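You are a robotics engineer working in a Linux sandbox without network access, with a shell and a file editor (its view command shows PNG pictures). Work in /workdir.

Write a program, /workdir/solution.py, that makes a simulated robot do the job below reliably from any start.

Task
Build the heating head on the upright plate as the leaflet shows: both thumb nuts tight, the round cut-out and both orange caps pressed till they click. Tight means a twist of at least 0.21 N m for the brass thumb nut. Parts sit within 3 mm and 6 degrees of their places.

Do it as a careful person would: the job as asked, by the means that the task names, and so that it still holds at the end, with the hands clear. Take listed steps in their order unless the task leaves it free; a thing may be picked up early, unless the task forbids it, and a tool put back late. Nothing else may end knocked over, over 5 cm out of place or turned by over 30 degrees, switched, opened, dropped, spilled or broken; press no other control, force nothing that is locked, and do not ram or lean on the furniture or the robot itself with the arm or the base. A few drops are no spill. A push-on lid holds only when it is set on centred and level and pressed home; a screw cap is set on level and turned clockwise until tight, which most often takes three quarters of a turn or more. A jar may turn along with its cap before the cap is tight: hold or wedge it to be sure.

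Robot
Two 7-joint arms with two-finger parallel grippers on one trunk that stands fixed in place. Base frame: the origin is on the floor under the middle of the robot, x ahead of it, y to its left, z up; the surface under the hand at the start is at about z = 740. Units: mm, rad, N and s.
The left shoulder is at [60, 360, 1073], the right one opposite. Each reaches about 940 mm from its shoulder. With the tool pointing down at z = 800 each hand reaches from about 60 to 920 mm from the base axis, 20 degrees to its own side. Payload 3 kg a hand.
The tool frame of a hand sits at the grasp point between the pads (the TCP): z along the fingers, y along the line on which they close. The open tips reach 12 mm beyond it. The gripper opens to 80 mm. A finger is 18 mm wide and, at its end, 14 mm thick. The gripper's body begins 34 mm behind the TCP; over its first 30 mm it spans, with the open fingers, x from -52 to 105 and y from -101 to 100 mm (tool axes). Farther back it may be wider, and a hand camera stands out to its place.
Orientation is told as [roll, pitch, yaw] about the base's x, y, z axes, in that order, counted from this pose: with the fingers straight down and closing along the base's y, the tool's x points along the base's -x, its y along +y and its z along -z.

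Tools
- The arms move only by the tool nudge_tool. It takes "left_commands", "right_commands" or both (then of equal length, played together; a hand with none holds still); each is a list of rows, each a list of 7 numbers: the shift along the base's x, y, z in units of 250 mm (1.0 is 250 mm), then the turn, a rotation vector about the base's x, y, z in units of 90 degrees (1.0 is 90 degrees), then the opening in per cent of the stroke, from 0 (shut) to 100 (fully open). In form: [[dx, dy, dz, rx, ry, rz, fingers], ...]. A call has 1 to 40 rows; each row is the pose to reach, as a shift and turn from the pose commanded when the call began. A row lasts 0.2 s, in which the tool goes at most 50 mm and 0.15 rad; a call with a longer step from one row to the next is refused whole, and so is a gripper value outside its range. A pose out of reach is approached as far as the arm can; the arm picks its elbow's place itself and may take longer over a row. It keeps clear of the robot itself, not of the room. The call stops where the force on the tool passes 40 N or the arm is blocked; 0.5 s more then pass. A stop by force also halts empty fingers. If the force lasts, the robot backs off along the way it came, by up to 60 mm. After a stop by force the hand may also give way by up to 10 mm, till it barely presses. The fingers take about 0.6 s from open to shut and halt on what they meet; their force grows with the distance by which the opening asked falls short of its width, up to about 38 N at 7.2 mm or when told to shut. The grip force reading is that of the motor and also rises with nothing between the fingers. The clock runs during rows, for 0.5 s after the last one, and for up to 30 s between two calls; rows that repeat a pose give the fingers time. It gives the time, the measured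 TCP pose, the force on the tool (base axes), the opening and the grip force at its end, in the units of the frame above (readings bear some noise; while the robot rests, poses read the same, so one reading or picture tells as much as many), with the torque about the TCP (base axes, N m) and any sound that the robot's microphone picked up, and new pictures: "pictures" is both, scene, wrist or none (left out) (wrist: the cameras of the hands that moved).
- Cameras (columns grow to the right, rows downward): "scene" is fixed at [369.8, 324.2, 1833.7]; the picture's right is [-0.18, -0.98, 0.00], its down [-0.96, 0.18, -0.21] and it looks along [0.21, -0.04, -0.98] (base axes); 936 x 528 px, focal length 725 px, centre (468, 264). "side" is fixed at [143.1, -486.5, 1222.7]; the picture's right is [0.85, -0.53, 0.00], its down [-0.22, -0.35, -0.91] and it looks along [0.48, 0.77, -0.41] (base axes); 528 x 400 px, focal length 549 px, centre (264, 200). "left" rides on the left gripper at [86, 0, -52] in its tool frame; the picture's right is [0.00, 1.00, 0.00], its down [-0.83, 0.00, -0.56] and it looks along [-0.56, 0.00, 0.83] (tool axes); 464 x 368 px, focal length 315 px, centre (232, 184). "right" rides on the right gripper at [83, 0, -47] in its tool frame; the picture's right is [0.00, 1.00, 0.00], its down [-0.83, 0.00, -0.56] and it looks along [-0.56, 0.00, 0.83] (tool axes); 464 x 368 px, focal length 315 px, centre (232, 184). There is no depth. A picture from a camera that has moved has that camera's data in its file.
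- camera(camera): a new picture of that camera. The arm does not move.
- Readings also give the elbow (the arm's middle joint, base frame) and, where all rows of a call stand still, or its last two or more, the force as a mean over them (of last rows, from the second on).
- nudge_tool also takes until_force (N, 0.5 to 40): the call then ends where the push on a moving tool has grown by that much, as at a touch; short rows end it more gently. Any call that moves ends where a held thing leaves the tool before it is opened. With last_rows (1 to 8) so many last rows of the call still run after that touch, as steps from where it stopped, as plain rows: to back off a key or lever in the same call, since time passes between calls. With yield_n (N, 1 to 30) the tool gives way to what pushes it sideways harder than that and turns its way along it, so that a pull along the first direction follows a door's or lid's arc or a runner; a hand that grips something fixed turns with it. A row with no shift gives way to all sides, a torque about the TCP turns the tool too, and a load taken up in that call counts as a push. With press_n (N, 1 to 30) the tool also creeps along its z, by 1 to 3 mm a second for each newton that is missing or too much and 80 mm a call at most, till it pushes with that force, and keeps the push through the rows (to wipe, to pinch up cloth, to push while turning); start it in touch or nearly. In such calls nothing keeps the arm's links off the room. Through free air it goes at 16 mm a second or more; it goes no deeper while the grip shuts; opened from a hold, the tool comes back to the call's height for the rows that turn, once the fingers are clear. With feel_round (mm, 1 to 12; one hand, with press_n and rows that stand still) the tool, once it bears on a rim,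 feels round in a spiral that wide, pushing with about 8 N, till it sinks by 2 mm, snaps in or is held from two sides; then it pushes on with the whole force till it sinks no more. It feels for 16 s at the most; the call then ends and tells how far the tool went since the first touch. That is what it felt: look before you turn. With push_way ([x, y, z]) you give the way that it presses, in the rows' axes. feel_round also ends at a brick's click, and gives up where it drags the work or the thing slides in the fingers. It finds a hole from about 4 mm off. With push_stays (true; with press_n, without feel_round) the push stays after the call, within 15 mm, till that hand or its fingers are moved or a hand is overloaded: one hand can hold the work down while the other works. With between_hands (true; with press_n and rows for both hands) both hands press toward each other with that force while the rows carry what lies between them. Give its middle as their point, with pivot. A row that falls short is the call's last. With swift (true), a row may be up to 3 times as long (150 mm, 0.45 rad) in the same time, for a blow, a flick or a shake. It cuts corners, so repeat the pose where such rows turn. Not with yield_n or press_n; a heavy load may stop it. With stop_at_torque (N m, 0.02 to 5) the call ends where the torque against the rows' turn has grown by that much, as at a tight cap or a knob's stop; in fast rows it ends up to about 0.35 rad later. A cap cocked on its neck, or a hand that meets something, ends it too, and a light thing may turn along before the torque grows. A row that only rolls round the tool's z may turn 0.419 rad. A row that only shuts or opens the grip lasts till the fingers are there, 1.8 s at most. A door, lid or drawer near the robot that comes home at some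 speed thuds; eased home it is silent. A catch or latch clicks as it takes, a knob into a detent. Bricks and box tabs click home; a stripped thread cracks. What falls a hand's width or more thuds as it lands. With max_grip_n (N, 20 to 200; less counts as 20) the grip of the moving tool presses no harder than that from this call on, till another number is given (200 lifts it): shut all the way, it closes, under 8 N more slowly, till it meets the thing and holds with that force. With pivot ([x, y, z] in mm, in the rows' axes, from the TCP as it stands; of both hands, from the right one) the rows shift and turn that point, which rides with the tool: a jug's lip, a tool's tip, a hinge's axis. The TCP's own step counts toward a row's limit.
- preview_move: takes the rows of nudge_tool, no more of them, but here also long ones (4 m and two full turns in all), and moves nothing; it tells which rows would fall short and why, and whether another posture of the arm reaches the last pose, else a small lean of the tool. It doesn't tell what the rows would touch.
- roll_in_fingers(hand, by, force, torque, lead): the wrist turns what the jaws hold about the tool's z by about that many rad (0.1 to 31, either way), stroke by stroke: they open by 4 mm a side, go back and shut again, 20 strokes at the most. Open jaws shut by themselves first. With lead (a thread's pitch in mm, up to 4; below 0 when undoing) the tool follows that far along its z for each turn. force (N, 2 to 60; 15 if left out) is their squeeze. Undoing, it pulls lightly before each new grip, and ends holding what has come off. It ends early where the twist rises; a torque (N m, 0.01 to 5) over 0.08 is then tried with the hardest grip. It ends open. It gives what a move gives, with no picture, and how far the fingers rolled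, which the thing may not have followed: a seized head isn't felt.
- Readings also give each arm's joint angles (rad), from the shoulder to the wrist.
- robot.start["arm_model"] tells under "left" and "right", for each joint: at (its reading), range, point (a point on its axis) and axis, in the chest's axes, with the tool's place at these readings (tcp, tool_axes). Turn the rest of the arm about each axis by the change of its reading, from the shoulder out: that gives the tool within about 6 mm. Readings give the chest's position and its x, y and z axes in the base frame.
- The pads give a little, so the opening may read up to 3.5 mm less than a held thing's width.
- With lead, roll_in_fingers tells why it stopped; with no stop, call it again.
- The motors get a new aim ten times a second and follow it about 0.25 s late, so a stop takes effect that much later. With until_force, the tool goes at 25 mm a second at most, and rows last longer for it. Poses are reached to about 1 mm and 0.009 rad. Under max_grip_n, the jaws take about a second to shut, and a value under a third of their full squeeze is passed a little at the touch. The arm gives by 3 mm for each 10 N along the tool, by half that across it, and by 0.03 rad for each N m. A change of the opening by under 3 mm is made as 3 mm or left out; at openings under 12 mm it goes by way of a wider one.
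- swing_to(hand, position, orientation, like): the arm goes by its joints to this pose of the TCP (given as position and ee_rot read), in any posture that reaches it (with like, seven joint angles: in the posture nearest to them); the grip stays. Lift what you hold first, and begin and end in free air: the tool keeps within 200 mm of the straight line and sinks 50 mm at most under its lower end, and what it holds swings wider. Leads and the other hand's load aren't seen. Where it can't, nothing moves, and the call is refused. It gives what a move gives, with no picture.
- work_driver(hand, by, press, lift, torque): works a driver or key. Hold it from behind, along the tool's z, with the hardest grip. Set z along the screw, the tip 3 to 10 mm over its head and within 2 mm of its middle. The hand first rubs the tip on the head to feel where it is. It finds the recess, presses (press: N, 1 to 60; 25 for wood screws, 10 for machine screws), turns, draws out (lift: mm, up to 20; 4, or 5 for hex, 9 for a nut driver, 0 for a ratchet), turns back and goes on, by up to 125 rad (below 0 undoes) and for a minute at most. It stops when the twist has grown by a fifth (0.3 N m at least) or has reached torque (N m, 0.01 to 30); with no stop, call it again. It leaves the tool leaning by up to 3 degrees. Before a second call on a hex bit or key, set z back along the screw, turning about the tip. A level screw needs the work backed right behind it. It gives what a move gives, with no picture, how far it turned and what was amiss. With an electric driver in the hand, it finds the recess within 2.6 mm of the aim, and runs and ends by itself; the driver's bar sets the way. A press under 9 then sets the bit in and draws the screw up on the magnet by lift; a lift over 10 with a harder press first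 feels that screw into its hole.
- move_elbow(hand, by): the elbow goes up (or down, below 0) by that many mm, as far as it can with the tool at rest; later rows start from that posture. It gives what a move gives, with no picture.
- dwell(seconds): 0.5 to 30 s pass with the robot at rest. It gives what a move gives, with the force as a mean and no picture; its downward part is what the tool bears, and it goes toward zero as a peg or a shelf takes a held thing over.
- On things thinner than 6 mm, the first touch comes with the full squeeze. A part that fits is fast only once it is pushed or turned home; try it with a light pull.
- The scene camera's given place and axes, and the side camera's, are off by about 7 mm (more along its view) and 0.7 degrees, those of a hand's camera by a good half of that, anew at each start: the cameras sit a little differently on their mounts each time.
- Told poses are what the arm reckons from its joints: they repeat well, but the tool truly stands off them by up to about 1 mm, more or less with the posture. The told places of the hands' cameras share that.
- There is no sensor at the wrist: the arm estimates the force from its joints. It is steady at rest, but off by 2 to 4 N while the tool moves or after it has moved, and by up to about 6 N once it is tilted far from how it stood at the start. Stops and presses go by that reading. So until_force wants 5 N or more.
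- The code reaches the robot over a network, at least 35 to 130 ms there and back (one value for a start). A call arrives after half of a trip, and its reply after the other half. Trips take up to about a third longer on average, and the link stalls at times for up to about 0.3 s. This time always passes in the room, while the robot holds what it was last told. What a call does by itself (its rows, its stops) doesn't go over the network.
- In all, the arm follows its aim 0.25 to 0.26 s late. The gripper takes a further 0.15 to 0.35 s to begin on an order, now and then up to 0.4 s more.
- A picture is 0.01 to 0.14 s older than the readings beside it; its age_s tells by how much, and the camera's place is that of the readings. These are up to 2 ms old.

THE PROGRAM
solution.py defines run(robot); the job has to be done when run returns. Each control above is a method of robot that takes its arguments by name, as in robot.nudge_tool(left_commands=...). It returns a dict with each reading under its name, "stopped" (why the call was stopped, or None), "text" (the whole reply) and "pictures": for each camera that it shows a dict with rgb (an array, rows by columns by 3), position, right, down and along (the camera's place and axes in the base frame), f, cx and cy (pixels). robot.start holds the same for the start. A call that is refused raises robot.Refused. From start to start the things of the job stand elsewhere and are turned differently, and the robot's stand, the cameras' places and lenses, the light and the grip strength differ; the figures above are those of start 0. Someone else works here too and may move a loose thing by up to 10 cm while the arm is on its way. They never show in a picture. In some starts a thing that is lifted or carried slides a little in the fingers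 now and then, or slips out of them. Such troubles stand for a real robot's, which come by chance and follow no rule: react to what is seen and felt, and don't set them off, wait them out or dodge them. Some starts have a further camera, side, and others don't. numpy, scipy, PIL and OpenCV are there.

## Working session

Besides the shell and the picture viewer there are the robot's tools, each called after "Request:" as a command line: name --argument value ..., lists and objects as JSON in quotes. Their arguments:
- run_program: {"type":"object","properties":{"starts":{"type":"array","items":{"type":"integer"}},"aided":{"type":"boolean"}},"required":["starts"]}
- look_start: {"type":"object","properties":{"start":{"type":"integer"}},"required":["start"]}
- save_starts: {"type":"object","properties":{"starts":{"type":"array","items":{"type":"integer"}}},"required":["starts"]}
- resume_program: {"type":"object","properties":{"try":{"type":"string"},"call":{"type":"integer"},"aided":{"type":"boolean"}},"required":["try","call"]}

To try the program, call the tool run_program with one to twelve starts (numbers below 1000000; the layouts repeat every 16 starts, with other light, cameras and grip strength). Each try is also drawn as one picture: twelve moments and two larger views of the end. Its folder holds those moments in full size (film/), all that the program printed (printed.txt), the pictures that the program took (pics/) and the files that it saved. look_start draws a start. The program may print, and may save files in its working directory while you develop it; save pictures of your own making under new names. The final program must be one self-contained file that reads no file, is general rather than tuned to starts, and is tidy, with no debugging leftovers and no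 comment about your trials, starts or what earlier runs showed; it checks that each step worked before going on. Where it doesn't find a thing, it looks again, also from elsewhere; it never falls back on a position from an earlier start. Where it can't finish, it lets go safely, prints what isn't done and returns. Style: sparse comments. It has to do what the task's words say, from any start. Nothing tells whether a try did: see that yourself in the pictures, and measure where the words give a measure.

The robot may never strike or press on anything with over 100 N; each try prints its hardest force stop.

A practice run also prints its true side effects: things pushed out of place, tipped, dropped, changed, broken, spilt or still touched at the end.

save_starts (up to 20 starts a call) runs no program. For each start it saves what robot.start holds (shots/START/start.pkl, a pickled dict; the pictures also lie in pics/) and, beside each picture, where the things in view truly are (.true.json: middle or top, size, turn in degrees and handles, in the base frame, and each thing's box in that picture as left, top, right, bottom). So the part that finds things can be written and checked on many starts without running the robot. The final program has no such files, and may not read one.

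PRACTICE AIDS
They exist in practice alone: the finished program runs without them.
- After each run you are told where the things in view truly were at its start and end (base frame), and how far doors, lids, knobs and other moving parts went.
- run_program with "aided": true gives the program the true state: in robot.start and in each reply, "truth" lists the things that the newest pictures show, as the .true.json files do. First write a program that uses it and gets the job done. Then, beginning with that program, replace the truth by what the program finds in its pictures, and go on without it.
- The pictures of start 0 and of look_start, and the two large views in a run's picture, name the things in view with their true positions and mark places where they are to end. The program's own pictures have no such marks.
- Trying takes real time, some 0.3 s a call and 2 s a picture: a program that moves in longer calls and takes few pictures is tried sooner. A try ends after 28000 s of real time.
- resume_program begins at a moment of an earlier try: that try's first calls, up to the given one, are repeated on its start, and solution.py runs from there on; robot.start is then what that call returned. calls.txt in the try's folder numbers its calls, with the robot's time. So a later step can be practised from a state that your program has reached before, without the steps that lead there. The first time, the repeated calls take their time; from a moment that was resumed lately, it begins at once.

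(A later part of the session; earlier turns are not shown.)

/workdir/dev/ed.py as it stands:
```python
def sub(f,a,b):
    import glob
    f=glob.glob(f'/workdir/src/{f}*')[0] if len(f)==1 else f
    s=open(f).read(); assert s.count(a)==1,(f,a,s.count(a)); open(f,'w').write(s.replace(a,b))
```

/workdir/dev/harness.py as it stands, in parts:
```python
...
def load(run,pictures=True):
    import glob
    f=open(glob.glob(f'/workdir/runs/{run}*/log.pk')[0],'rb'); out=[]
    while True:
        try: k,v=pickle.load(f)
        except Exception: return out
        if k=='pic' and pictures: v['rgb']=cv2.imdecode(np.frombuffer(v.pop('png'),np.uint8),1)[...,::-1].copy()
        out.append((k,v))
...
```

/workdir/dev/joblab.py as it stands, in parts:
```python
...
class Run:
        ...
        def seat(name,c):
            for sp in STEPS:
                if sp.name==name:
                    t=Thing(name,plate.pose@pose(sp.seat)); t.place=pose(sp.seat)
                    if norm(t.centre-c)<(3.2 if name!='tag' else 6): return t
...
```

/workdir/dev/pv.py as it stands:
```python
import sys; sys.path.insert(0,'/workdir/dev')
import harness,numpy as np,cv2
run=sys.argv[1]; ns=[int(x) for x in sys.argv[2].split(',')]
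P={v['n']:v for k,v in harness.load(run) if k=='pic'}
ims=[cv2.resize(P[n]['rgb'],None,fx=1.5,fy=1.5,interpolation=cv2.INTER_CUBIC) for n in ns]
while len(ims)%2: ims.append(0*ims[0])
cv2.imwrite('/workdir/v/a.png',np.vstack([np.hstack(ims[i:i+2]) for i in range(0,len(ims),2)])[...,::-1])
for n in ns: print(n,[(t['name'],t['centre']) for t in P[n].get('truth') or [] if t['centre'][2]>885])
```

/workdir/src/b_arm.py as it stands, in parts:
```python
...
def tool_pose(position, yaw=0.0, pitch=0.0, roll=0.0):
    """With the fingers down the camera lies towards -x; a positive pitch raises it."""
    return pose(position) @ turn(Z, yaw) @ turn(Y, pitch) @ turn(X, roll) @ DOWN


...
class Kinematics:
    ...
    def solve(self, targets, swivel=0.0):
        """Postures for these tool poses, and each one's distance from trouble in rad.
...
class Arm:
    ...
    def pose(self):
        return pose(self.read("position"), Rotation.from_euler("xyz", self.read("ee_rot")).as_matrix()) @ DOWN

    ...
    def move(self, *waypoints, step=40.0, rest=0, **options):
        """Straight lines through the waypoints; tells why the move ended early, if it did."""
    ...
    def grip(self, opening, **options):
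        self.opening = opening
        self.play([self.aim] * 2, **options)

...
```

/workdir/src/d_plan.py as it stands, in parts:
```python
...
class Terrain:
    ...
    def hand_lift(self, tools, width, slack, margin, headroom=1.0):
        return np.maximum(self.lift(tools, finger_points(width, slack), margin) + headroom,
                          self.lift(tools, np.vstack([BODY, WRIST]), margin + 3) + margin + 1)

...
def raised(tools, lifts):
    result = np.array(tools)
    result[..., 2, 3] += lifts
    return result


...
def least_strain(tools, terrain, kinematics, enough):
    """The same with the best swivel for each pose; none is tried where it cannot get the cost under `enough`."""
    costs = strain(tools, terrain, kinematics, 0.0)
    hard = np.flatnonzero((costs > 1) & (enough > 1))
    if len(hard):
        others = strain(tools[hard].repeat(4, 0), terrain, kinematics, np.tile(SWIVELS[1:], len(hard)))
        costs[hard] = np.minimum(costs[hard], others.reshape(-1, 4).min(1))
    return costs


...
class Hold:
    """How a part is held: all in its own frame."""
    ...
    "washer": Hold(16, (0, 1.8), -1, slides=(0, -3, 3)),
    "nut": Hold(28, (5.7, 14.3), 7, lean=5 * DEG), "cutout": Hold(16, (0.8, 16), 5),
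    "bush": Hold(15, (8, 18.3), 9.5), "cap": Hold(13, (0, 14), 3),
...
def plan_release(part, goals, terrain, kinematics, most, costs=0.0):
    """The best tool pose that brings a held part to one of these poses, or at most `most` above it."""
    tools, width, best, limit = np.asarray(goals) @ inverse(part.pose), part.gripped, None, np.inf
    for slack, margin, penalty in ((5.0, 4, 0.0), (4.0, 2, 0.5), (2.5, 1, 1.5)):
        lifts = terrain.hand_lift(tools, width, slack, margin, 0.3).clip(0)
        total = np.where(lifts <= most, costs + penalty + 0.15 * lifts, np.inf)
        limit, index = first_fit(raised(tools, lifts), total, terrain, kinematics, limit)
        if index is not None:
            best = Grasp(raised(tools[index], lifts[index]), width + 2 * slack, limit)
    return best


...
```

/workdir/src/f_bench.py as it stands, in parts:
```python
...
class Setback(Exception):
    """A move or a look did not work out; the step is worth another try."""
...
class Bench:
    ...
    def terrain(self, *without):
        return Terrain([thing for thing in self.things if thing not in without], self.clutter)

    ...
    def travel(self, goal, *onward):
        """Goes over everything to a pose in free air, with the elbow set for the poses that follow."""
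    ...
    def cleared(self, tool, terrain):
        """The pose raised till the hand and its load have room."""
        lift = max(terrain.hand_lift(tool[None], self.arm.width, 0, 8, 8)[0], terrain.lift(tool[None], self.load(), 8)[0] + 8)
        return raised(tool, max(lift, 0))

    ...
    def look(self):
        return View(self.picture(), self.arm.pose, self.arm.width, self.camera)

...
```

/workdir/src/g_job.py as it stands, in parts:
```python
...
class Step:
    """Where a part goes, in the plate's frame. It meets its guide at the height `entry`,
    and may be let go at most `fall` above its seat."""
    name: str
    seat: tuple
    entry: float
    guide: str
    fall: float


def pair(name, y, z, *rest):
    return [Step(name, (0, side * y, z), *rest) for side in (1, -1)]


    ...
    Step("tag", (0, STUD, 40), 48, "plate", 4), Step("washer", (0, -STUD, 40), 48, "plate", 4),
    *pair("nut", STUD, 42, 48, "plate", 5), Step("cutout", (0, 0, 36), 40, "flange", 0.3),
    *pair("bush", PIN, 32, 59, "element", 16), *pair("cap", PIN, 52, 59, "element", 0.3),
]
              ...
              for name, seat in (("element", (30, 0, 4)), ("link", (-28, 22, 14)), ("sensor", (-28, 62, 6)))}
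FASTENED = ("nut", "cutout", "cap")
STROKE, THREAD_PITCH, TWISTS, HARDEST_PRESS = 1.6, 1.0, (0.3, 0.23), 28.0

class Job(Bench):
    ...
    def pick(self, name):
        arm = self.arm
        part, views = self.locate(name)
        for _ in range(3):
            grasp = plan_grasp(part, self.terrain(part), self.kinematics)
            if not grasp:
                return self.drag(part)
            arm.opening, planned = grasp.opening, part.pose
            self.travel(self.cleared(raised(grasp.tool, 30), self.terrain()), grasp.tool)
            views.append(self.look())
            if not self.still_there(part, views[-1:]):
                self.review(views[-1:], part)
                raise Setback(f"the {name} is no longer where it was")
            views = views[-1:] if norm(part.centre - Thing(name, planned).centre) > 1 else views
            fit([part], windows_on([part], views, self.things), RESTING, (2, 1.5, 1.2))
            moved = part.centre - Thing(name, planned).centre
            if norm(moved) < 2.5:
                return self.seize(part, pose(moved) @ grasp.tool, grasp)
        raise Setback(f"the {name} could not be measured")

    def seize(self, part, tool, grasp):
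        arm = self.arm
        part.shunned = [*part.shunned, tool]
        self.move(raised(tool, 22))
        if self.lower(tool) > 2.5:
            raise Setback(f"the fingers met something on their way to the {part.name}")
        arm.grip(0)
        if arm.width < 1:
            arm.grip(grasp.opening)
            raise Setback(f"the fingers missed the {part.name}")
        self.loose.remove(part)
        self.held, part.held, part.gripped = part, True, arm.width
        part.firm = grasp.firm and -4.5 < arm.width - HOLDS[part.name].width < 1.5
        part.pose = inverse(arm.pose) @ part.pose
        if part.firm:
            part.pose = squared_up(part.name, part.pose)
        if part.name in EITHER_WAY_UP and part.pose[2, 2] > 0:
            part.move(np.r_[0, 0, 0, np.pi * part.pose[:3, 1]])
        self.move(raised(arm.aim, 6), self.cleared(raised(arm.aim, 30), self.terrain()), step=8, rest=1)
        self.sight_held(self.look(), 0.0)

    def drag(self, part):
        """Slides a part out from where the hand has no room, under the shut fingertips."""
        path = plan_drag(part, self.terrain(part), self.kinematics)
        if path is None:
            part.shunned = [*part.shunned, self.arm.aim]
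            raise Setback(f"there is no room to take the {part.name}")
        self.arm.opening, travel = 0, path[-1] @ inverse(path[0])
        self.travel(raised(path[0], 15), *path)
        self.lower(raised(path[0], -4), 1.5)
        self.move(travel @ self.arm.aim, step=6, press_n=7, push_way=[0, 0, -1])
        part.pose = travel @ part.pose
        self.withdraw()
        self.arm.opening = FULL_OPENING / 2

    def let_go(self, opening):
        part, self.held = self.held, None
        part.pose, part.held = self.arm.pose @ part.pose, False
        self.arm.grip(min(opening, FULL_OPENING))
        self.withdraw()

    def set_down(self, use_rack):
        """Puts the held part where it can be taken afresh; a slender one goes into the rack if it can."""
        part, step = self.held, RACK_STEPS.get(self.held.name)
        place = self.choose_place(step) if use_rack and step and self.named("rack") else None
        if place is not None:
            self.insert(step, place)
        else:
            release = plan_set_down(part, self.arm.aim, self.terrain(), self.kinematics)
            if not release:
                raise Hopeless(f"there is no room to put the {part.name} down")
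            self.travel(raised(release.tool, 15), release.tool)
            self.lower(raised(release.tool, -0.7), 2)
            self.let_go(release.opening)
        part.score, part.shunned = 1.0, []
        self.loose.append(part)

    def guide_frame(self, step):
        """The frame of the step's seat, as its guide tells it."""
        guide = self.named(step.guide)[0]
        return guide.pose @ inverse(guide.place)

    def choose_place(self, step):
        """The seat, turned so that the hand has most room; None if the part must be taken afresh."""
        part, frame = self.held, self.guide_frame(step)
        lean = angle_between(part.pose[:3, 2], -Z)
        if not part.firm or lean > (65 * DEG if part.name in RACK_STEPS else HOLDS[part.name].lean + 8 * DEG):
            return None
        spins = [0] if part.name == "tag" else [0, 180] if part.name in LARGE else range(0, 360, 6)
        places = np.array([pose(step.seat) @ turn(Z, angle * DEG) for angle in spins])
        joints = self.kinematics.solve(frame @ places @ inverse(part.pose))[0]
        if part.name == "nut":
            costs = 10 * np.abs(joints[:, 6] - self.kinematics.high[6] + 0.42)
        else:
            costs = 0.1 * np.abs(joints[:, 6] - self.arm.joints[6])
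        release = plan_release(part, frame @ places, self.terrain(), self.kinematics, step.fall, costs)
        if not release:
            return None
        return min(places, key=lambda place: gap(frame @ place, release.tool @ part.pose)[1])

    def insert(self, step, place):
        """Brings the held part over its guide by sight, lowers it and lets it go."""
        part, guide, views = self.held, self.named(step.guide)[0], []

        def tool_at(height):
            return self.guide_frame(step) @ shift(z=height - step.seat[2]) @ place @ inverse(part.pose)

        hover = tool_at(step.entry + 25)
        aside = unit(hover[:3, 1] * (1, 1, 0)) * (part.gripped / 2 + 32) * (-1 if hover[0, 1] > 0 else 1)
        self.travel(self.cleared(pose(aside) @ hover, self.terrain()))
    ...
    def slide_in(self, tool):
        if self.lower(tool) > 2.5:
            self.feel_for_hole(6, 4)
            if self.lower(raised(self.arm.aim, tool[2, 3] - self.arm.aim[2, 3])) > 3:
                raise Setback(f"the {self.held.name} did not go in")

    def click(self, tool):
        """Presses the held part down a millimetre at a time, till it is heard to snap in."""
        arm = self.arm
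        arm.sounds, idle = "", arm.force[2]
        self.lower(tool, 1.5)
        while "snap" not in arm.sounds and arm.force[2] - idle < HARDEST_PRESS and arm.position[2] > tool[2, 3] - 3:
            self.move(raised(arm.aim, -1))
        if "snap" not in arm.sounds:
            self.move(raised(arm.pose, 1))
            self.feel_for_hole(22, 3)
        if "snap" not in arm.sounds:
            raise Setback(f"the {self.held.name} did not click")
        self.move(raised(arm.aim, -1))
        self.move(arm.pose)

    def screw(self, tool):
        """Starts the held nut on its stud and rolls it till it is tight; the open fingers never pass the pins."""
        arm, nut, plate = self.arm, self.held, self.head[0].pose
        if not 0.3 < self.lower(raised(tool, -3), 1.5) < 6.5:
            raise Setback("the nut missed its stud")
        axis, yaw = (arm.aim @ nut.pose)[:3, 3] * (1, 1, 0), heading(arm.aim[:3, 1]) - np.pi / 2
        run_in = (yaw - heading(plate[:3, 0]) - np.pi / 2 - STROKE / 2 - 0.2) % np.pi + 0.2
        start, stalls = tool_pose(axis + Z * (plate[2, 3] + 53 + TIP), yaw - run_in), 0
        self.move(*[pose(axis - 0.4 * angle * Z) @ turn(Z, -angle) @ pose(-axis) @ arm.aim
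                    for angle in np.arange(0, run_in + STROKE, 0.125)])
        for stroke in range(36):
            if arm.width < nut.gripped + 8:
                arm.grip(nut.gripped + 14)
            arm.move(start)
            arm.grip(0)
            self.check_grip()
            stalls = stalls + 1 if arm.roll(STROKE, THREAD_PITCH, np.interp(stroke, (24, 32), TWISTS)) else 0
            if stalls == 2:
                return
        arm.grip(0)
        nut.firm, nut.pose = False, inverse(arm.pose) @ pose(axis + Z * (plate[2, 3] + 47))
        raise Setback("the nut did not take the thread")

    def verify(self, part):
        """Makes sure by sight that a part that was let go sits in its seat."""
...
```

Request:
resume_program --try "031_start113" --call 428 --aided true

```text
start 113: the program ran to its end; ended at 742 s after 16 calls; force stops 0; side effects: hh flange is still touched; hh earth is still touched; picture: runs/033_start113/film.png
truly, at the start (base frame, mm): hairpin heating element middle [682.0, 575.0, 804.0], turned -90.0 degrees; brass heat sensor middle [817.0, 524.0, 763.0], turned -62.0 degrees; red thermal link middle [671.0, 338.0, 768.0], turned -91.0 degrees; blue ceramic bead middle [661.0, 128.0, 754.0], turned 41.0 degrees; steel spacer middle [625.0, -43.0, 749.0], turned 22.0 degrees; white ceramic bush middle [624.0, 553.0, 775.0], turned -90.0 degrees; blue ceramic bead middle [530.0, 327.0, 746.0], turned 107.0 degrees; steel spacer middle [604.0, 265.0, 749.0], turned 174.0 degrees; white ceramic bush middle [624.0, 513.0, 775.0], turned -90.0 degrees; steel heat shield middle [702.0, 817.0, 746.0], turned 163.0 degrees; brown insulating pad middle [789.0, 195.0, 745.0], turned 176.0 degrees; black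 flange middle [829.0, 54.0, 746.0], turned -6.0 degrees; yellow earth tag middle [668.0, 160.0, 753.0], turned -88.0 degrees; steel washer middle [689.0, 85.0, 749.0], turned -79.0 degrees; brass thumb nut middle [829.0, 274.0, 747.0], turned -84.0 degrees; orange terminal cap middle [516.0, 582.0, 746.0], turned 54.0 degrees
truly, at the end (base frame, mm): hairpin heating element middle [707.0, 343.0, 855.0], turned -90.0 degrees; white ceramic bush middle [624.0, 553.0, 775.0], turned -90.0 degrees; steel spacer middle [707.0, 399.0, 871.0], turned -167.0 degrees; white ceramic bush middle [624.0, 513.0, 775.0], turned -90.0 degrees; steel heat shield middle [707.0, 343.0, 871.0], turned 90.0 degrees; brown insulating pad middle [706.0, 342.0, 882.0], turned -90.0 degrees; black flange middle [707.0, 340.0, 894.0], turned 90.0 degrees; yellow earth tag middle [692.0, 394.0, 908.0], turned -81.0 degrees; brass thumb nut middle [707.0, 396.0, 915.0], turned 105.0 degrees; orange terminal cap middle [516.0, 582.0, 746.0], turned 54.0 degrees; brass thumb nut middle [481.0, 100.0, 747.0], turned 138.0 degrees; orange terminal cap middle [512.0, 656.0, 746.0], turned -129.0 degrees; round safety cut-out middle [753.0, 630.0, 748.0], turned 17.0 degrees; large heating plate middle [706.0, 346.0, 829.0], turned -90.0 degrees; leaflet middle [987.0, 350.0, 873.0], turned -90.0 degrees
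[('yellow earth', [691.0, 406.0, 899.0], [16.0, 46.0, 10.0]), ('brass thumb ', [705.0, 406.0, 907.0], [28.0, 28.0, 15.0])]
[704.6, 405.9, 915.1] [-0.005, -0.014, -2.243] [-0.4, -2.4, -1.5] None
[('yellow earth', [691.0, 405.0, 899.0], [16.0, 46.0, 10.0]), ('brass thumb ', [705.0, 406.0, 907.0], [28.0, 28.0, 15.0])]
[704.6, 406.3, 914.8] [-0.005, -0.014, -2.124] [-0.4, -1.8, -2.4] None
[('yellow earth', [691.0, 404.0, 900.0], [16.0, 46.0, 10.0]), ('brass thumb ', [705.0, 406.0, 907.0], [28.0, 28.0, 15.0])]
[705.1, 407.2, 916.7] [-0.006, -0.012, -1.999] [-2.1, 1.0, 0.7] None
[('yellow earth', [691.0, 403.0, 901.0], [16.0, 46.0, 10.0]), ('brass thumb ', [705.0, 406.0, 907.0], [28.0, 28.0, 15.0])]
[705.1, 409.2, 916.8] [-0.011, -0.007, -1.873] [-3.3, 4.1, -0.2] None
[('yellow earth', [691.0, 403.0, 901.0], [16.0, 46.0, 10.0]), ('brass thumb ', [705.0, 405.0, 907.0], [28.0, 28.0, 15.0])]
[704.7, 410.7, 917.3] [-0.009, -0.004, -1.758] [-0.7, 5.6, 2.8] None
[('yellow earth', [691.0, 402.0, 901.0], [16.0, 46.0, 10.0]), ('brass thumb ', [705.0, 405.0, 908.0], [28.0, 28.0, 15.0])]
[704.7, 412.1, 918.5] [-0.009, -0.004, -1.633] [-4.0, 9.7, 3.7] None
[('yellow earth', [691.0, 401.0, 902.0], [16.0, 46.0, 10.0]), ('brass thumb ', [706.0, 403.0, 909.0], [28.0, 28.0, 15.0])]
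[704.6, 411.2, 918.1] [-0.011, -0.003, -1.508] [-0.9, 3.8, -1.9] None
```

```bash
cd /workdir; cat runs/02[5-9]*/calls.log runs/031*/calls.log | grep -v "^#\| camera " | sed -e 's/.* tz=[-0-9.]* //' -e 's/[0-9.-]\+/N/g' | sort | uniq -c | sort -rn | head -24 | cut -c1-330
```

```text
   9230 
    179 fingers rolled: N | strokes: N
    126 hardest press of base, trunk or arm so far: N N
     77 stopped in row N (left hand): the force on the tool changed by as much as was asked; the commanded pose now lies on the row's line, as far along as the tool got
     49   File "/workdir/dev/devrunNpy", line N, in g
     49     try: r=f(job,*a,**k)
     49            ~^^^^^^^^^^^^
     28 N t=N l Nr d=(N N N) g=N  N> (N N N) rot(N N N) F(N N N) w=N gf=N stops so far: N, the hardest at N N
     22 fingers rolled: N | strokes: N | stopped: the twist at the wrist rose to the torque asked for
     20 heard: snap
     12 the left tool went since the first touch: [N, N, N] | stopped in row N (left hand): it sank and bears again, or is held from two sides; the commanded pose is now the measured one
     12 the left forearm leant on something, up to N N
     12   File "/workdir/src/g_jobNpy", line N, in run
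     12   File "/workdir/src/g_jobNpy", line N, in do
     12   File "/workdir/dev/devrunNpy", line N, in go
     12     del STEPS[until:]; JNrun(R)
     12                        ~~~~~^^^
     11 stopped in row N (left hand): the force on the tool passed its limit at N N (the readings are from after the stop); the commanded pose is now the measured one
     11 left hand out of reach, approached as far as the arm can: row N (row N: the arm is stretched; short by N mm and N rad)
     10 RuntimeError: too many calls in this step
     10   File "/workdir/src/g_jobNpy", line N, in pick
     10   File "/workdir/dev/harnessNpy", line N, in call
     10     ~~~~~~~~~^^^^^^^^^^^
     10     selfNpick(stepNname)
```

```bash
cd /workdir/dev; W=230 ./lg 031_start112 796 827 | cut -c1-200; for s in 115 119 123 125 112; do echo $s $(awk '/STEP 12/{f=1} /STEP 13/{printf "| "} f&&/roll_in/{printf (/rose/?"T":".")}' ../runs/031_start$s/calls.log); done; python3 pv.py 031_start112 800,806,871,877
```

```text
796 1r d=(-0.0 0.1 -8.6) g=26.0  -> (475.1 189.8 777.8) F(-1.5 1.5 1.7) w=25.0 tz=-0.11 
797 9r d=(-0.1 0.0 -21.9) g=26.0 uf=6 -> (474.8 190.0 755.9) F(0.2 0.7 1.3) w=25.0 tz=-0.02 
798 2r d=(0.0 0.0 0.0) g=0.0  -> (474.8 190.1 756.0) F(-0.1 1.6 0.9) w=15.0 tz=0.04 
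799 5r d=(0.0 0.0 30.0) g=0.0  -> (474.8 190.4 786.3) F(-0.9 1.0 -0.2) w=15.0 tz=0.03 
# held 800 cutout:0.59[-0.3 -0.   7.4] moved [-0.3 -0.   0.5]r[-0.1 -1.4  0. ] 
# insert cutout (0, 0, 36) [-60, 0, -1]
801 9r d=(148.3 91.3 148.6) g=0.0  -> (622.9 280.4 934.4) F(-1.9 0.7 -1.2) w=15.0 tz=0.11 
802 2r d=(0.0 0.2 0.1) g=0.0  -> (623.0 281.6 934.4) F(-1.7 0.2 0.5) w=15.0 tz=0.08 
# held 803 cutout:0.52[-0.3 -0.   7.4] moved [0. 0. 0.]r[ 0. -0.  0.] 
# head [803] plate [655.68, 300.75, 852.67] [0.15, 0.97, -0.57] flange [ 0.1  0.3 -0.1]r[ 0.1  0.1 -0. ]
804 3r d=(33.7 19.7 6.4) g=0.0  -> (657.0 301.3 941.4) F(-1.9 1.2 0.1) w=15.0 tz=0.07 
805 3r d=(-0.0 -0.0 -23.3) g=0.0  -> (656.5 301.1 917.7) F(-0.3 1.0 -0.2) w=15.0 tz=0.05 
# held 806 cutout:0.37[-0.3 -0.   7.4] moved [0. 0. 0.]r[ 0. -0.  0.] 
# head [803, 806] plate [655.71, 300.89, 852.55] [0.13, 0.92, -0.21] flange [ 0.2  0.3 -0. ]r[-0.   0.1 -0.2]
807 1r d=(0.1 0.3 -2.1) g=0.0  -> (656.6 301.0 916.0) F(-0.2 -0.2 1.3) w=15.0 tz=0.01 
808 7r d=(-0.1 0.1 -10.0) g=0.0 uf=6 -> (656.9 301.0 907.4) F(-0.9 -0.2 0.2) w=15.0 tz=0.07 TOUCH
# short 1.61
809 1r d=(0.0 0.0 -1.0) g=0.0  -> (656.9 300.9 907.3) F(-0.8 -0.1 1.8) w=15.0 tz=0.07 
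810 1r d=(0.0 0.0 -1.0) g=0.0  -> (656.9 301.1 907.2) F(-1.1 -1.5 4.0) w=15.0 tz=0.07 
811 1r d=(0.0 0.0 -1.0) g=0.0  -> (657.1 301.0 907.2) F(-1.5 0.2 5.9) w=15.0 tz=0.06 
812 1r d=(0.0 0.0 -1.0) g=0.0  -> (657.2 301.0 907.1) F(-2.0 -1.2 7.6) w=15.0 tz=0.06 
813 1r d=(0.0 0.0 -1.0) g=0.0  -> (657.0 300.9 907.1) F(-2.0 -0.1 9.8) w=15.0 tz=-0.04 
814 1r d=(0.0 0.0 -1.0) g=0.0  -> (657.6 301.2 907.3) F(-4.0 -1.5 11.8) w=15.0 tz=0.04 
815 1r d=(0.0 0.0 -1.0) g=0.0  -> (657.5 301.2 907.2) F(-3.6 -1.4 13.3) w=15.0 tz=0.04 
816 1r d=(0.0 0.0 -1.0) g=0.0  -> (657.9 301.1 906.5) F(-2.3 -1.1 15.3) w=15.0 tz=0.05 
817 1r d=(0.0 0.0 -1.0) g=0.0  -> (658.2 301.1 906.5) F(-2.8 -0.7 16.3) w=15.0 tz=0.07 
818 1r d=(0.0 0.0 -1.0) g=0.0  -> (657.9 301.1 906.5) F(-2.4 -0.5 17.2) w=15.0 tz=-0.03 
819 1r d=(0.0 0.0 -1.0) g=0.0  -> (658.4 301.1 906.5) F(-3.6 -0.7 20.9) w=15.0 tz=0.03 
820 1r d=(0.0 0.0 -1.0) g=0.0  -> (658.2 301.1 906.5) F(-3.4 -0.5 22.3) w=15.0 tz=0.04 
821 1r d=(0.0 0.0 -1.0) g=0.0  -> (658.3 301.1 906.5) F(-3.7 -0.4 24.4) w=15.0 tz=0.03 
822 1r d=(0.0 0.0 -1.0) g=0.0  -> (658.3 301.1 906.5) F(-4.3 -0.3 26.3) w=15.0 tz=0.04 
823 1r d=(0.0 0.0 -1.0) g=0.0  -> (658.4 301.1 906.5) F(-4.7 -0.2 28.3) w=15.0 tz=0.05 
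824 1r d=(0.0 0.0 -1.0) g=0.0  -> (658.5 301.0 906.7) F(-5.1 -0.2 30.3) w=15.0 tz=0.04 
825 1r d=(0.0 0.0 1.0) g=0.0  -> (658.5 301.0 906.7) F(-4.6 -0.4 28.0) w=15.0 tz=0.05 
826 4r d=(0.0 0.0 0.0) g=0.0 press_n=22 feel_round=3 push_way=[0, 0, -1] -> (658.4 299.8 906.4) F(-3.0 1.9 8.6) w=14.8 tz=0.06 the left tool went since the first touch: [-0.2, -1.2, 0.0]
# SETBACK click the cutout did not click
827 5r d=(0.0 0.0 45.0) g=0.0  -> (657.7 299.1 947.8) F(-1.0 0.7 0.0) w=14.8 tz=-0.01 
# insert cutout (0, 0, 36) [-60, 0, -1]
115 ................TT| .................TT
119 ................TT| ................TT
123 ................TT| ................TT
125 ..................T...TT| .............................TT
112 T................TT| ................TT
800 [('black flange', [656.0, 301.0, 890.0]), ('yellow earth tag', [641.0, 356.0, 899.0]), ('steel washer', [655.0, 244.0, 895.0]), ('brass thumb nut', [655.0, 356.0, 903.0])]
806 [('black flange', [656.0, 301.0, 890.0]), ('yellow earth tag', [641.0, 356.0, 899.0]), ('steel washer', [655.0, 244.0, 895.0]), ('brass thumb nut', [655.0, 356.0, 903.0])]
871 [('black flange', [656.0, 300.0, 890.0]), ('yellow earth tag', [641.0, 355.0, 899.0]), ('steel washer', [655.0, 243.0, 895.0]), ('brass thumb nut', [655.0, 356.0, 903.0])]
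877 [('black flange', [656.0, 300.0, 890.0]), ('yellow earth tag', [641.0, 355.0, 899.0]), ('steel washer', [655.0, 243.0, 895.0]), ('brass thumb nut', [655.0, 356.0, 903.0])]
```

View /workdir/v/a.png

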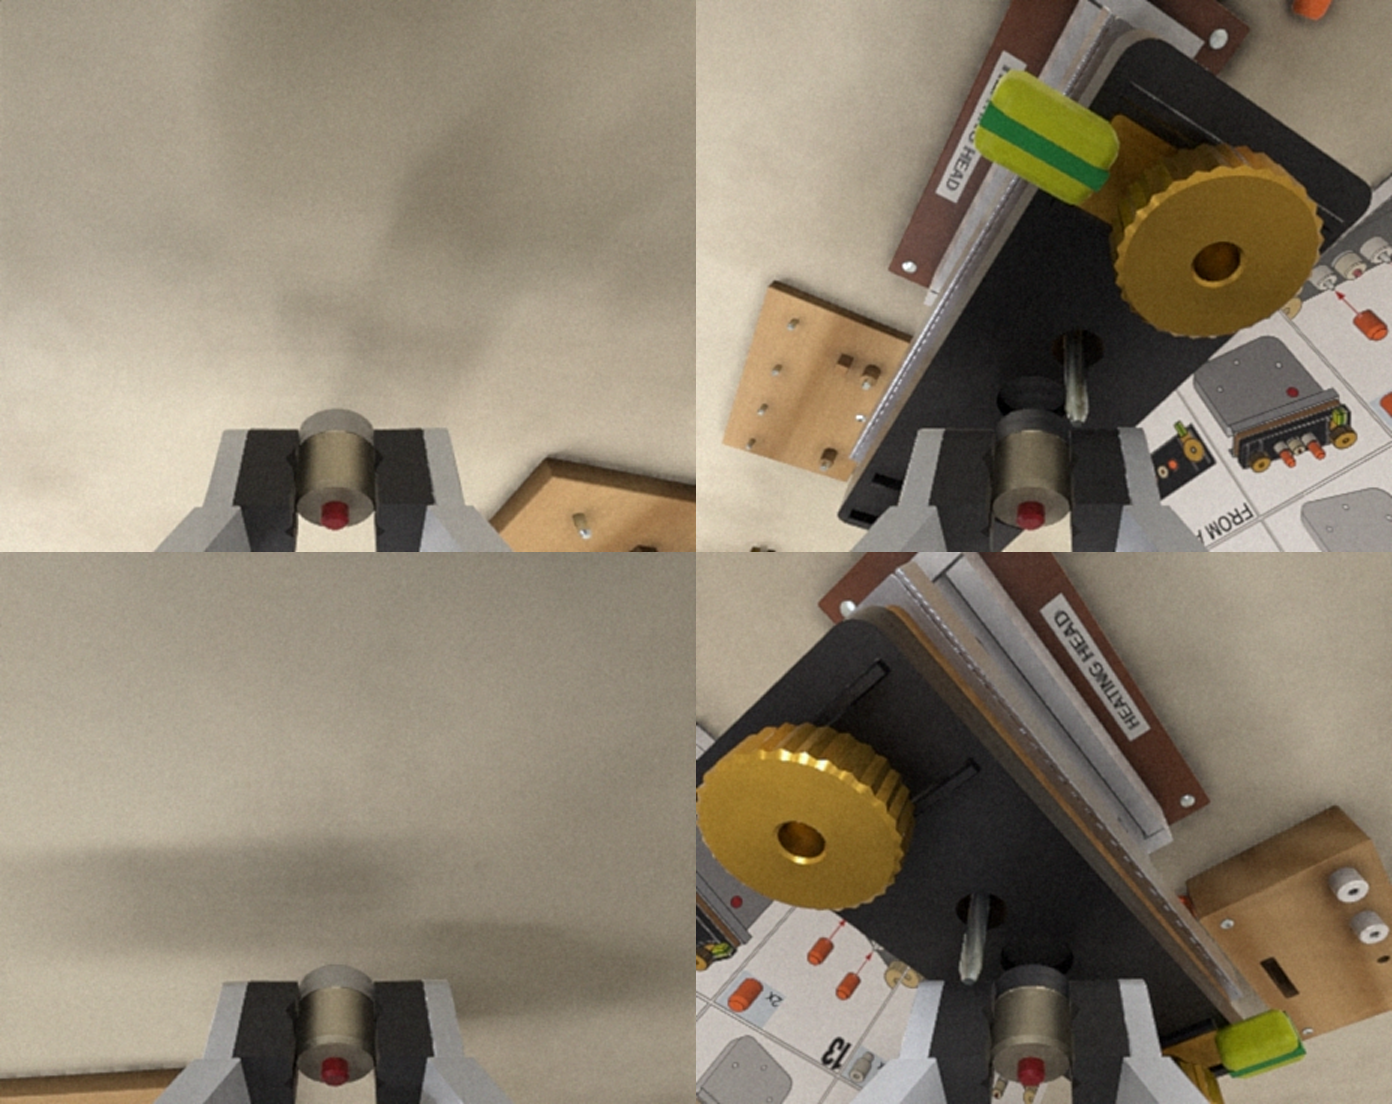

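```bash
cd /workdir/dev; for s in 112 115 119 123 125; do echo $s; awk '/STEP 12/{f=1} /STEP 14/{f=0} f&&/^# head/{p=$0} f&&/^# short/{sub(/.*plate/,"",p); printf "\n  %s short %s:",p,$3} f&&/roll_in/{match($0,/\([^)]*\)/); split(substr($0,RSTART+1,RLENGTH-2),a," "); printf " %.1f%s",a[3]-900,(/rose/?"T":"")}' ../runs/031_start$s/calls.log; echo; done; python3 - <<'E'
import harness
for s in (112,115,119,123,125):
    L=harness.load(f'031_start{s}',False)
    g=[v['o']['left_grasp_force'] for k,v in L if k=='call' and 26<v['o'].get('left_width',0)<28 and v['kw'].get('left_commands',[[1]])[-1][-1]==0]
    print(s,sorted(g)[len(g)//2],[ (t['name'][:9],t['centre']) for t in [v for k,v in L if k=='pic'][-1]['truth'] if t['centre'][2]>885])
E
```

```text
112

   [655.64, 299.72, 853.17] [0.44, -0.29, -0.34] short 1.85: 16.5T 17.7 17.9 18.2 17.7 18.1 17.6 18.3 18.1 18.0 18.1 17.4 18.7 17.6 18.2 18.0 18.1 17.8T 18.0T
   [655.96, 299.86, 853.01] [-0.46, 0.25, -0.9] short 2.01: 17.9 17.6 18.1 17.8 17.9 17.5 17.7 18.0 17.4 17.6 17.7 17.8 18.4 17.5 17.3 18.3 17.7T 18.4T
115

   [605.06, 250.23, 853.51] [0.42, -0.26, -0.01] short 2.39: 17.7 18.7 18.3 18.6 17.7 18.2 18.5 18.7 18.1 18.5 18.1 18.3 18.7 18.3 18.1 18.2 18.0T 18.3T
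   [605.29, 250.51, 853.66] [-0.52, 0.41, 0.22] short 2.11: 19.0 18.5 18.6 18.1 18.6 18.2 19.1 18.4 18.7 18.4 18.2 18.7 18.2 18.4 18.9 18.5 18.4 18.9T 19.0T
119

   [655.03, 349.59, 853.36] [0.38, 0.22, -0.08] short 2.28: 16.2 17.7 18.4 18.4 17.9 18.0 18.0 18.3 17.8 18.8 18.0 18.0 18.2 18.2 18.1 17.8 19.1T 18.1T
   [654.87, 348.87, 853.45] [-0.9, -0.12, 0.24] short 1.68: 16.5 18.5 18.3 17.7 18.5 17.8 18.5 17.9 18.2 17.7 18.6 18.5 18.0 18.2 18.1 18.1 18.0T 18.1T
123

   [606.29, 398.97, 853.7] [0.4, -0.61, 0.09] short 2.4: 18.4 18.1 18.1 19.2 18.6 18.3 18.4 18.3 18.6 18.7 18.6 18.4 18.3 18.7 18.1 18.8 18.4T 18.4T
   [605.08, 398.64, 853.82] [-0.35, -0.15, 0.46] short 1.99: 18.9 18.1 18.5 18.5 18.6 18.5 18.5 18.9 19.0 18.2 18.8 18.8 18.2 18.7 18.5 18.5 18.7T 18.8T
125

   [655.2, 299.69, 853.34] [0.24, 0.08, -0.42] short 2.72: 17.4 18.1 18.5 18.1 18.1 18.2 18.2 17.8 18.3 17.6 18.5 18.2 18.0 18.7 18.1 17.7 18.4 18.1 18.8T 18.4 18.0 18.5 18.7T 18.7T
   [655.15, 299.23, 853.26] [-0.46, 0.01, -0.53] short 2.15: 18.9 17.7 18.1 18.1 17.9 18.4 18.5 18.2 18.0 18.0 18.0 18.3 18.1 18.0 18.1 18.3 18.0 18.5 18.2 18.0 18.1 17.9 17.5 18.7 18.3 18.1 17.9 18.4 18.4 18.3T 18.4T
112 31.0 [('black fla', [656.0, 300.0, 890.0]), ('yellow ea', [641.0, 355.0, 899.0]), ('steel was', [655.0, 243.0, 895.0]), ('brass thu', [655.0, 356.0, 903.0])]
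115 37.1 [('white cer', [606.0, 231.0, 895.0]), ('white cer', [605.0, 269.0, 895.0]), ('black fla', [606.0, 250.0, 890.0]), ('yellow ea', [590.0, 306.0, 899.0]), ('steel was', [605.0, 195.0, 895.0]), ('brass thu', [605.0, 306.0, 903.0]), ('orange te', [605.0, 269.0, 914.0])]
119 38.0 [('white cer', [655.0, 369.0, 895.0]), ('white cer', [655.0, 332.0, 895.0]), ('black fla', [655.0, 351.0, 890.0]), ('yellow ea', [640.0, 406.0, 899.0]), ('steel was', [655.0, 294.0, 895.0]), ('brass thu', [655.0, 406.0, 903.0]), ('orange te', [654.0, 370.0, 914.0])]
123 43.0 [('white cer', [606.0, 419.0, 895.0]), ('white cer', [606.0, 381.0, 895.0]), ('black fla', [605.0, 401.0, 890.0]), ('yellow ea', [590.0, 456.0, 899.0]), ('steel was', [606.0, 344.0, 895.0]), ('brass thu', [605.0, 456.0, 903.0]), ('orange te', [605.0, 420.0, 914.0])]
125 21.0 [('white cer', [655.0, 281.0, 895.0]), ('white cer', [655.0, 319.0, 895.0]), ('black fla', [655.0, 300.0, 890.0]), ('yellow ea', [641.0, 356.0, 899.0]), ('steel was', [655.0, 243.0, 895.0]), ('brass thu', [655.0, 356.0, 903.0]), ('orange te', [655.0, 319.0, 914.0])]
```

```bash
cd /workdir/dev; cat ed.py; cat > /tmp/e.py <<'E'
import sys; sys.path.insert(0,'/workdir/dev')
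from ed import sub
sub('d','''    hard = np.flatnonzero((costs > 1) & (enough > 1))
    if len(hard):
''','''    hard = np.flatnonzero((costs > 1) & (enough > 1))
    hard = hard[kinematics.solve(tools[hard])[1] > 0.03] if len(hard) else hard
    if len(hard):
''')
sub('d','"cutout": Hold(16, (0.8, 16), 5)','"cutout": Hold(16, (0.8, 16), 8)')
sub('d','''        lifts = terrain.hand_lift(tools, width, slack, margin, 0.3).clip(0)
        total = np.where(lifts <= most, costs + penalty + 0.15 * lifts, np.inf)
''','''        lifts = terrain.hand_lift(tools, width, slack, margin, 0.3)
        total, lifts = np.where(lifts <= most, costs + penalty + 0.15 * lifts.clip(0), np.inf), lifts.clip(0)
''')
sub('g','''    and may be let go at most `fall` above its seat."""''','''    and may be let go at most `fall` above its seat; below 0, the fingers need that much room to press it in."""''')
sub('g','''Step("cutout", (0, 0, 36), 40, "flange", 0.3)''','''Step("cutout", (0, 0, 36), 40, "flange", -1.5)''')
sub('g','''*pair("cap", PIN, 52, 59, "element", 0.3)''','''*pair("cap", PIN, 52, 59, "element", -1)''')
sub('g','''FASTENED = ("nut", "cutout", "cap")
''','')
sub('g','''            arm.opening, planned = grasp.opening, part.pose
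            self.travel(self.cleared(raised(grasp.tool, 30), self.terrain()), grasp.tool)
            views.append(self.look())
''','''            arm.opening, planned = grasp.opening, part.pose
            part.shunned.append(grasp.tool)
            self.travel(self.cleared(raised(grasp.tool, 30), self.terrain()), grasp.tool)
            part.shunned.pop()
            views.append(self.look())
''')
sub('g','''        part.shunned = [*part.shunned, tool]
''','''        part.shunned.append(tool)
''')
sub('g','''            part.shunned = [*part.shunned, self.arm.aim]
''','''            part.shunned.append(self.arm.aim)
''')
sub('g','''        """Brings the held part over its guide by sight, lowers it and lets it go."""''','''        """Brings the held part over its guide by sight, fits it and lets it go; tells whether it was felt to be fast."""''')
sub('g','''        if part.name == "nut":
            self.screw(tool_at(step.entry - 1))
        elif part.name in FASTENED:
            self.click(release.tool)
        else:
            self.slide_in(release.tool)
        self.let_go(release.opening)
        part.place, part.pose = place, self.guide_frame(step) @ place
''','''        fit_in = {"nut": self.screw, "cutout": self.click, "cap": self.click}.get(part.name, self.slide_in)
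        fast = fit_in(tool_at(step.entry - 1) if part.name == "nut" else release.tool)
        self.let_go(release.opening)
        part.place, part.pose = place, self.guide_frame(step) @ place
        return fast
''')
sub('g','''                raise Setback(f"the {self.held.name} did not go in")
''','''                raise Setback(f"the {self.held.name} did not go in")
        return False
''')
sub('g','''        self.move(arm.pose)

    def screw''','''        self.move(arm.pose)
        return True

    def screw''')
sub('g','''        start, stalls = tool_pose(axis + Z * (plate[2, 3] + 53 + TIP), yaw - run_in), 0
''','''        sweep = np.array([tool_pose(axis + Z * (plate[2, 3] + 50.5 + TIP), yaw - run_in - angle)
                          for angle in np.linspace(0, STROKE, 9)])
        start, stalls = raised(sweep[0], self.terrain().hand_lift(sweep, 28, 7, 1, 3).max().clip(0, 2.5)), 0
''')
sub('g','''                arm.grip(nut.gripped + 14)
            arm.move(start)
''','''                arm.grip(nut.gripped + 14)
                arm.move(raised(arm.aim, 5), rest=1)
                arm.aim = arm.pose
            if arm.move(raised(start, 2), start):
                arm.move(raised(arm.pose, 12), raised(start, 12), start, step=6)
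''')
sub('g','''            if stalls == 2:
                return
        arm.grip(0)
        nut.firm, nut.pose = False, inverse(arm.pose) @ pose(axis + Z * (plate[2, 3] + 47))
        raise Setback("the nut did not take the thread")
''','''            if stalls == 2:
                return True
        return False
''')
sub('g','''                self.insert(step, place)
                if part.name not in FASTENED:
                    self.verify(part)
''','''                if not self.insert(step, place):
                    self.verify(part)
''')
E
python3 /tmp/e.py; grep -n "shunned" ../src/*.py; cp /tmp/w4.txt weights.txt
```

```text
def sub(f,a,b):
    import glob
    f=glob.glob(f'/workdir/src/{f}*')[0] if len(f)==1 else f
    s=open(f).read(); assert s.count(a)==1,(f,a,s.count(a)); open(f,'w').write(s.replace(a,b))
../src/a_shapes.py:288:        self.score, self.shunned, self.place = 0.0, [], np.eye(4)
../src/d_plan.py:278:        for tool in thing.shunned:
../src/f_bench.py:210:                again[0].shunned = part.shunned
../src/f_bench.py:221:            guess = max(guesses, key=lambda part: part.score - 0.1 * len(part.shunned))
../src/g_job.py:46:            part.shunned.append(grasp.tool)
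../src/g_job.py:48:            part.shunned.pop()
../src/g_job.py:62:        part.shunned.append(tool)
../src/g_job.py:85:            part.shunned.append(self.arm.aim)
../src/g_job.py:114:        part.score, part.shunned = 1.0, []
```

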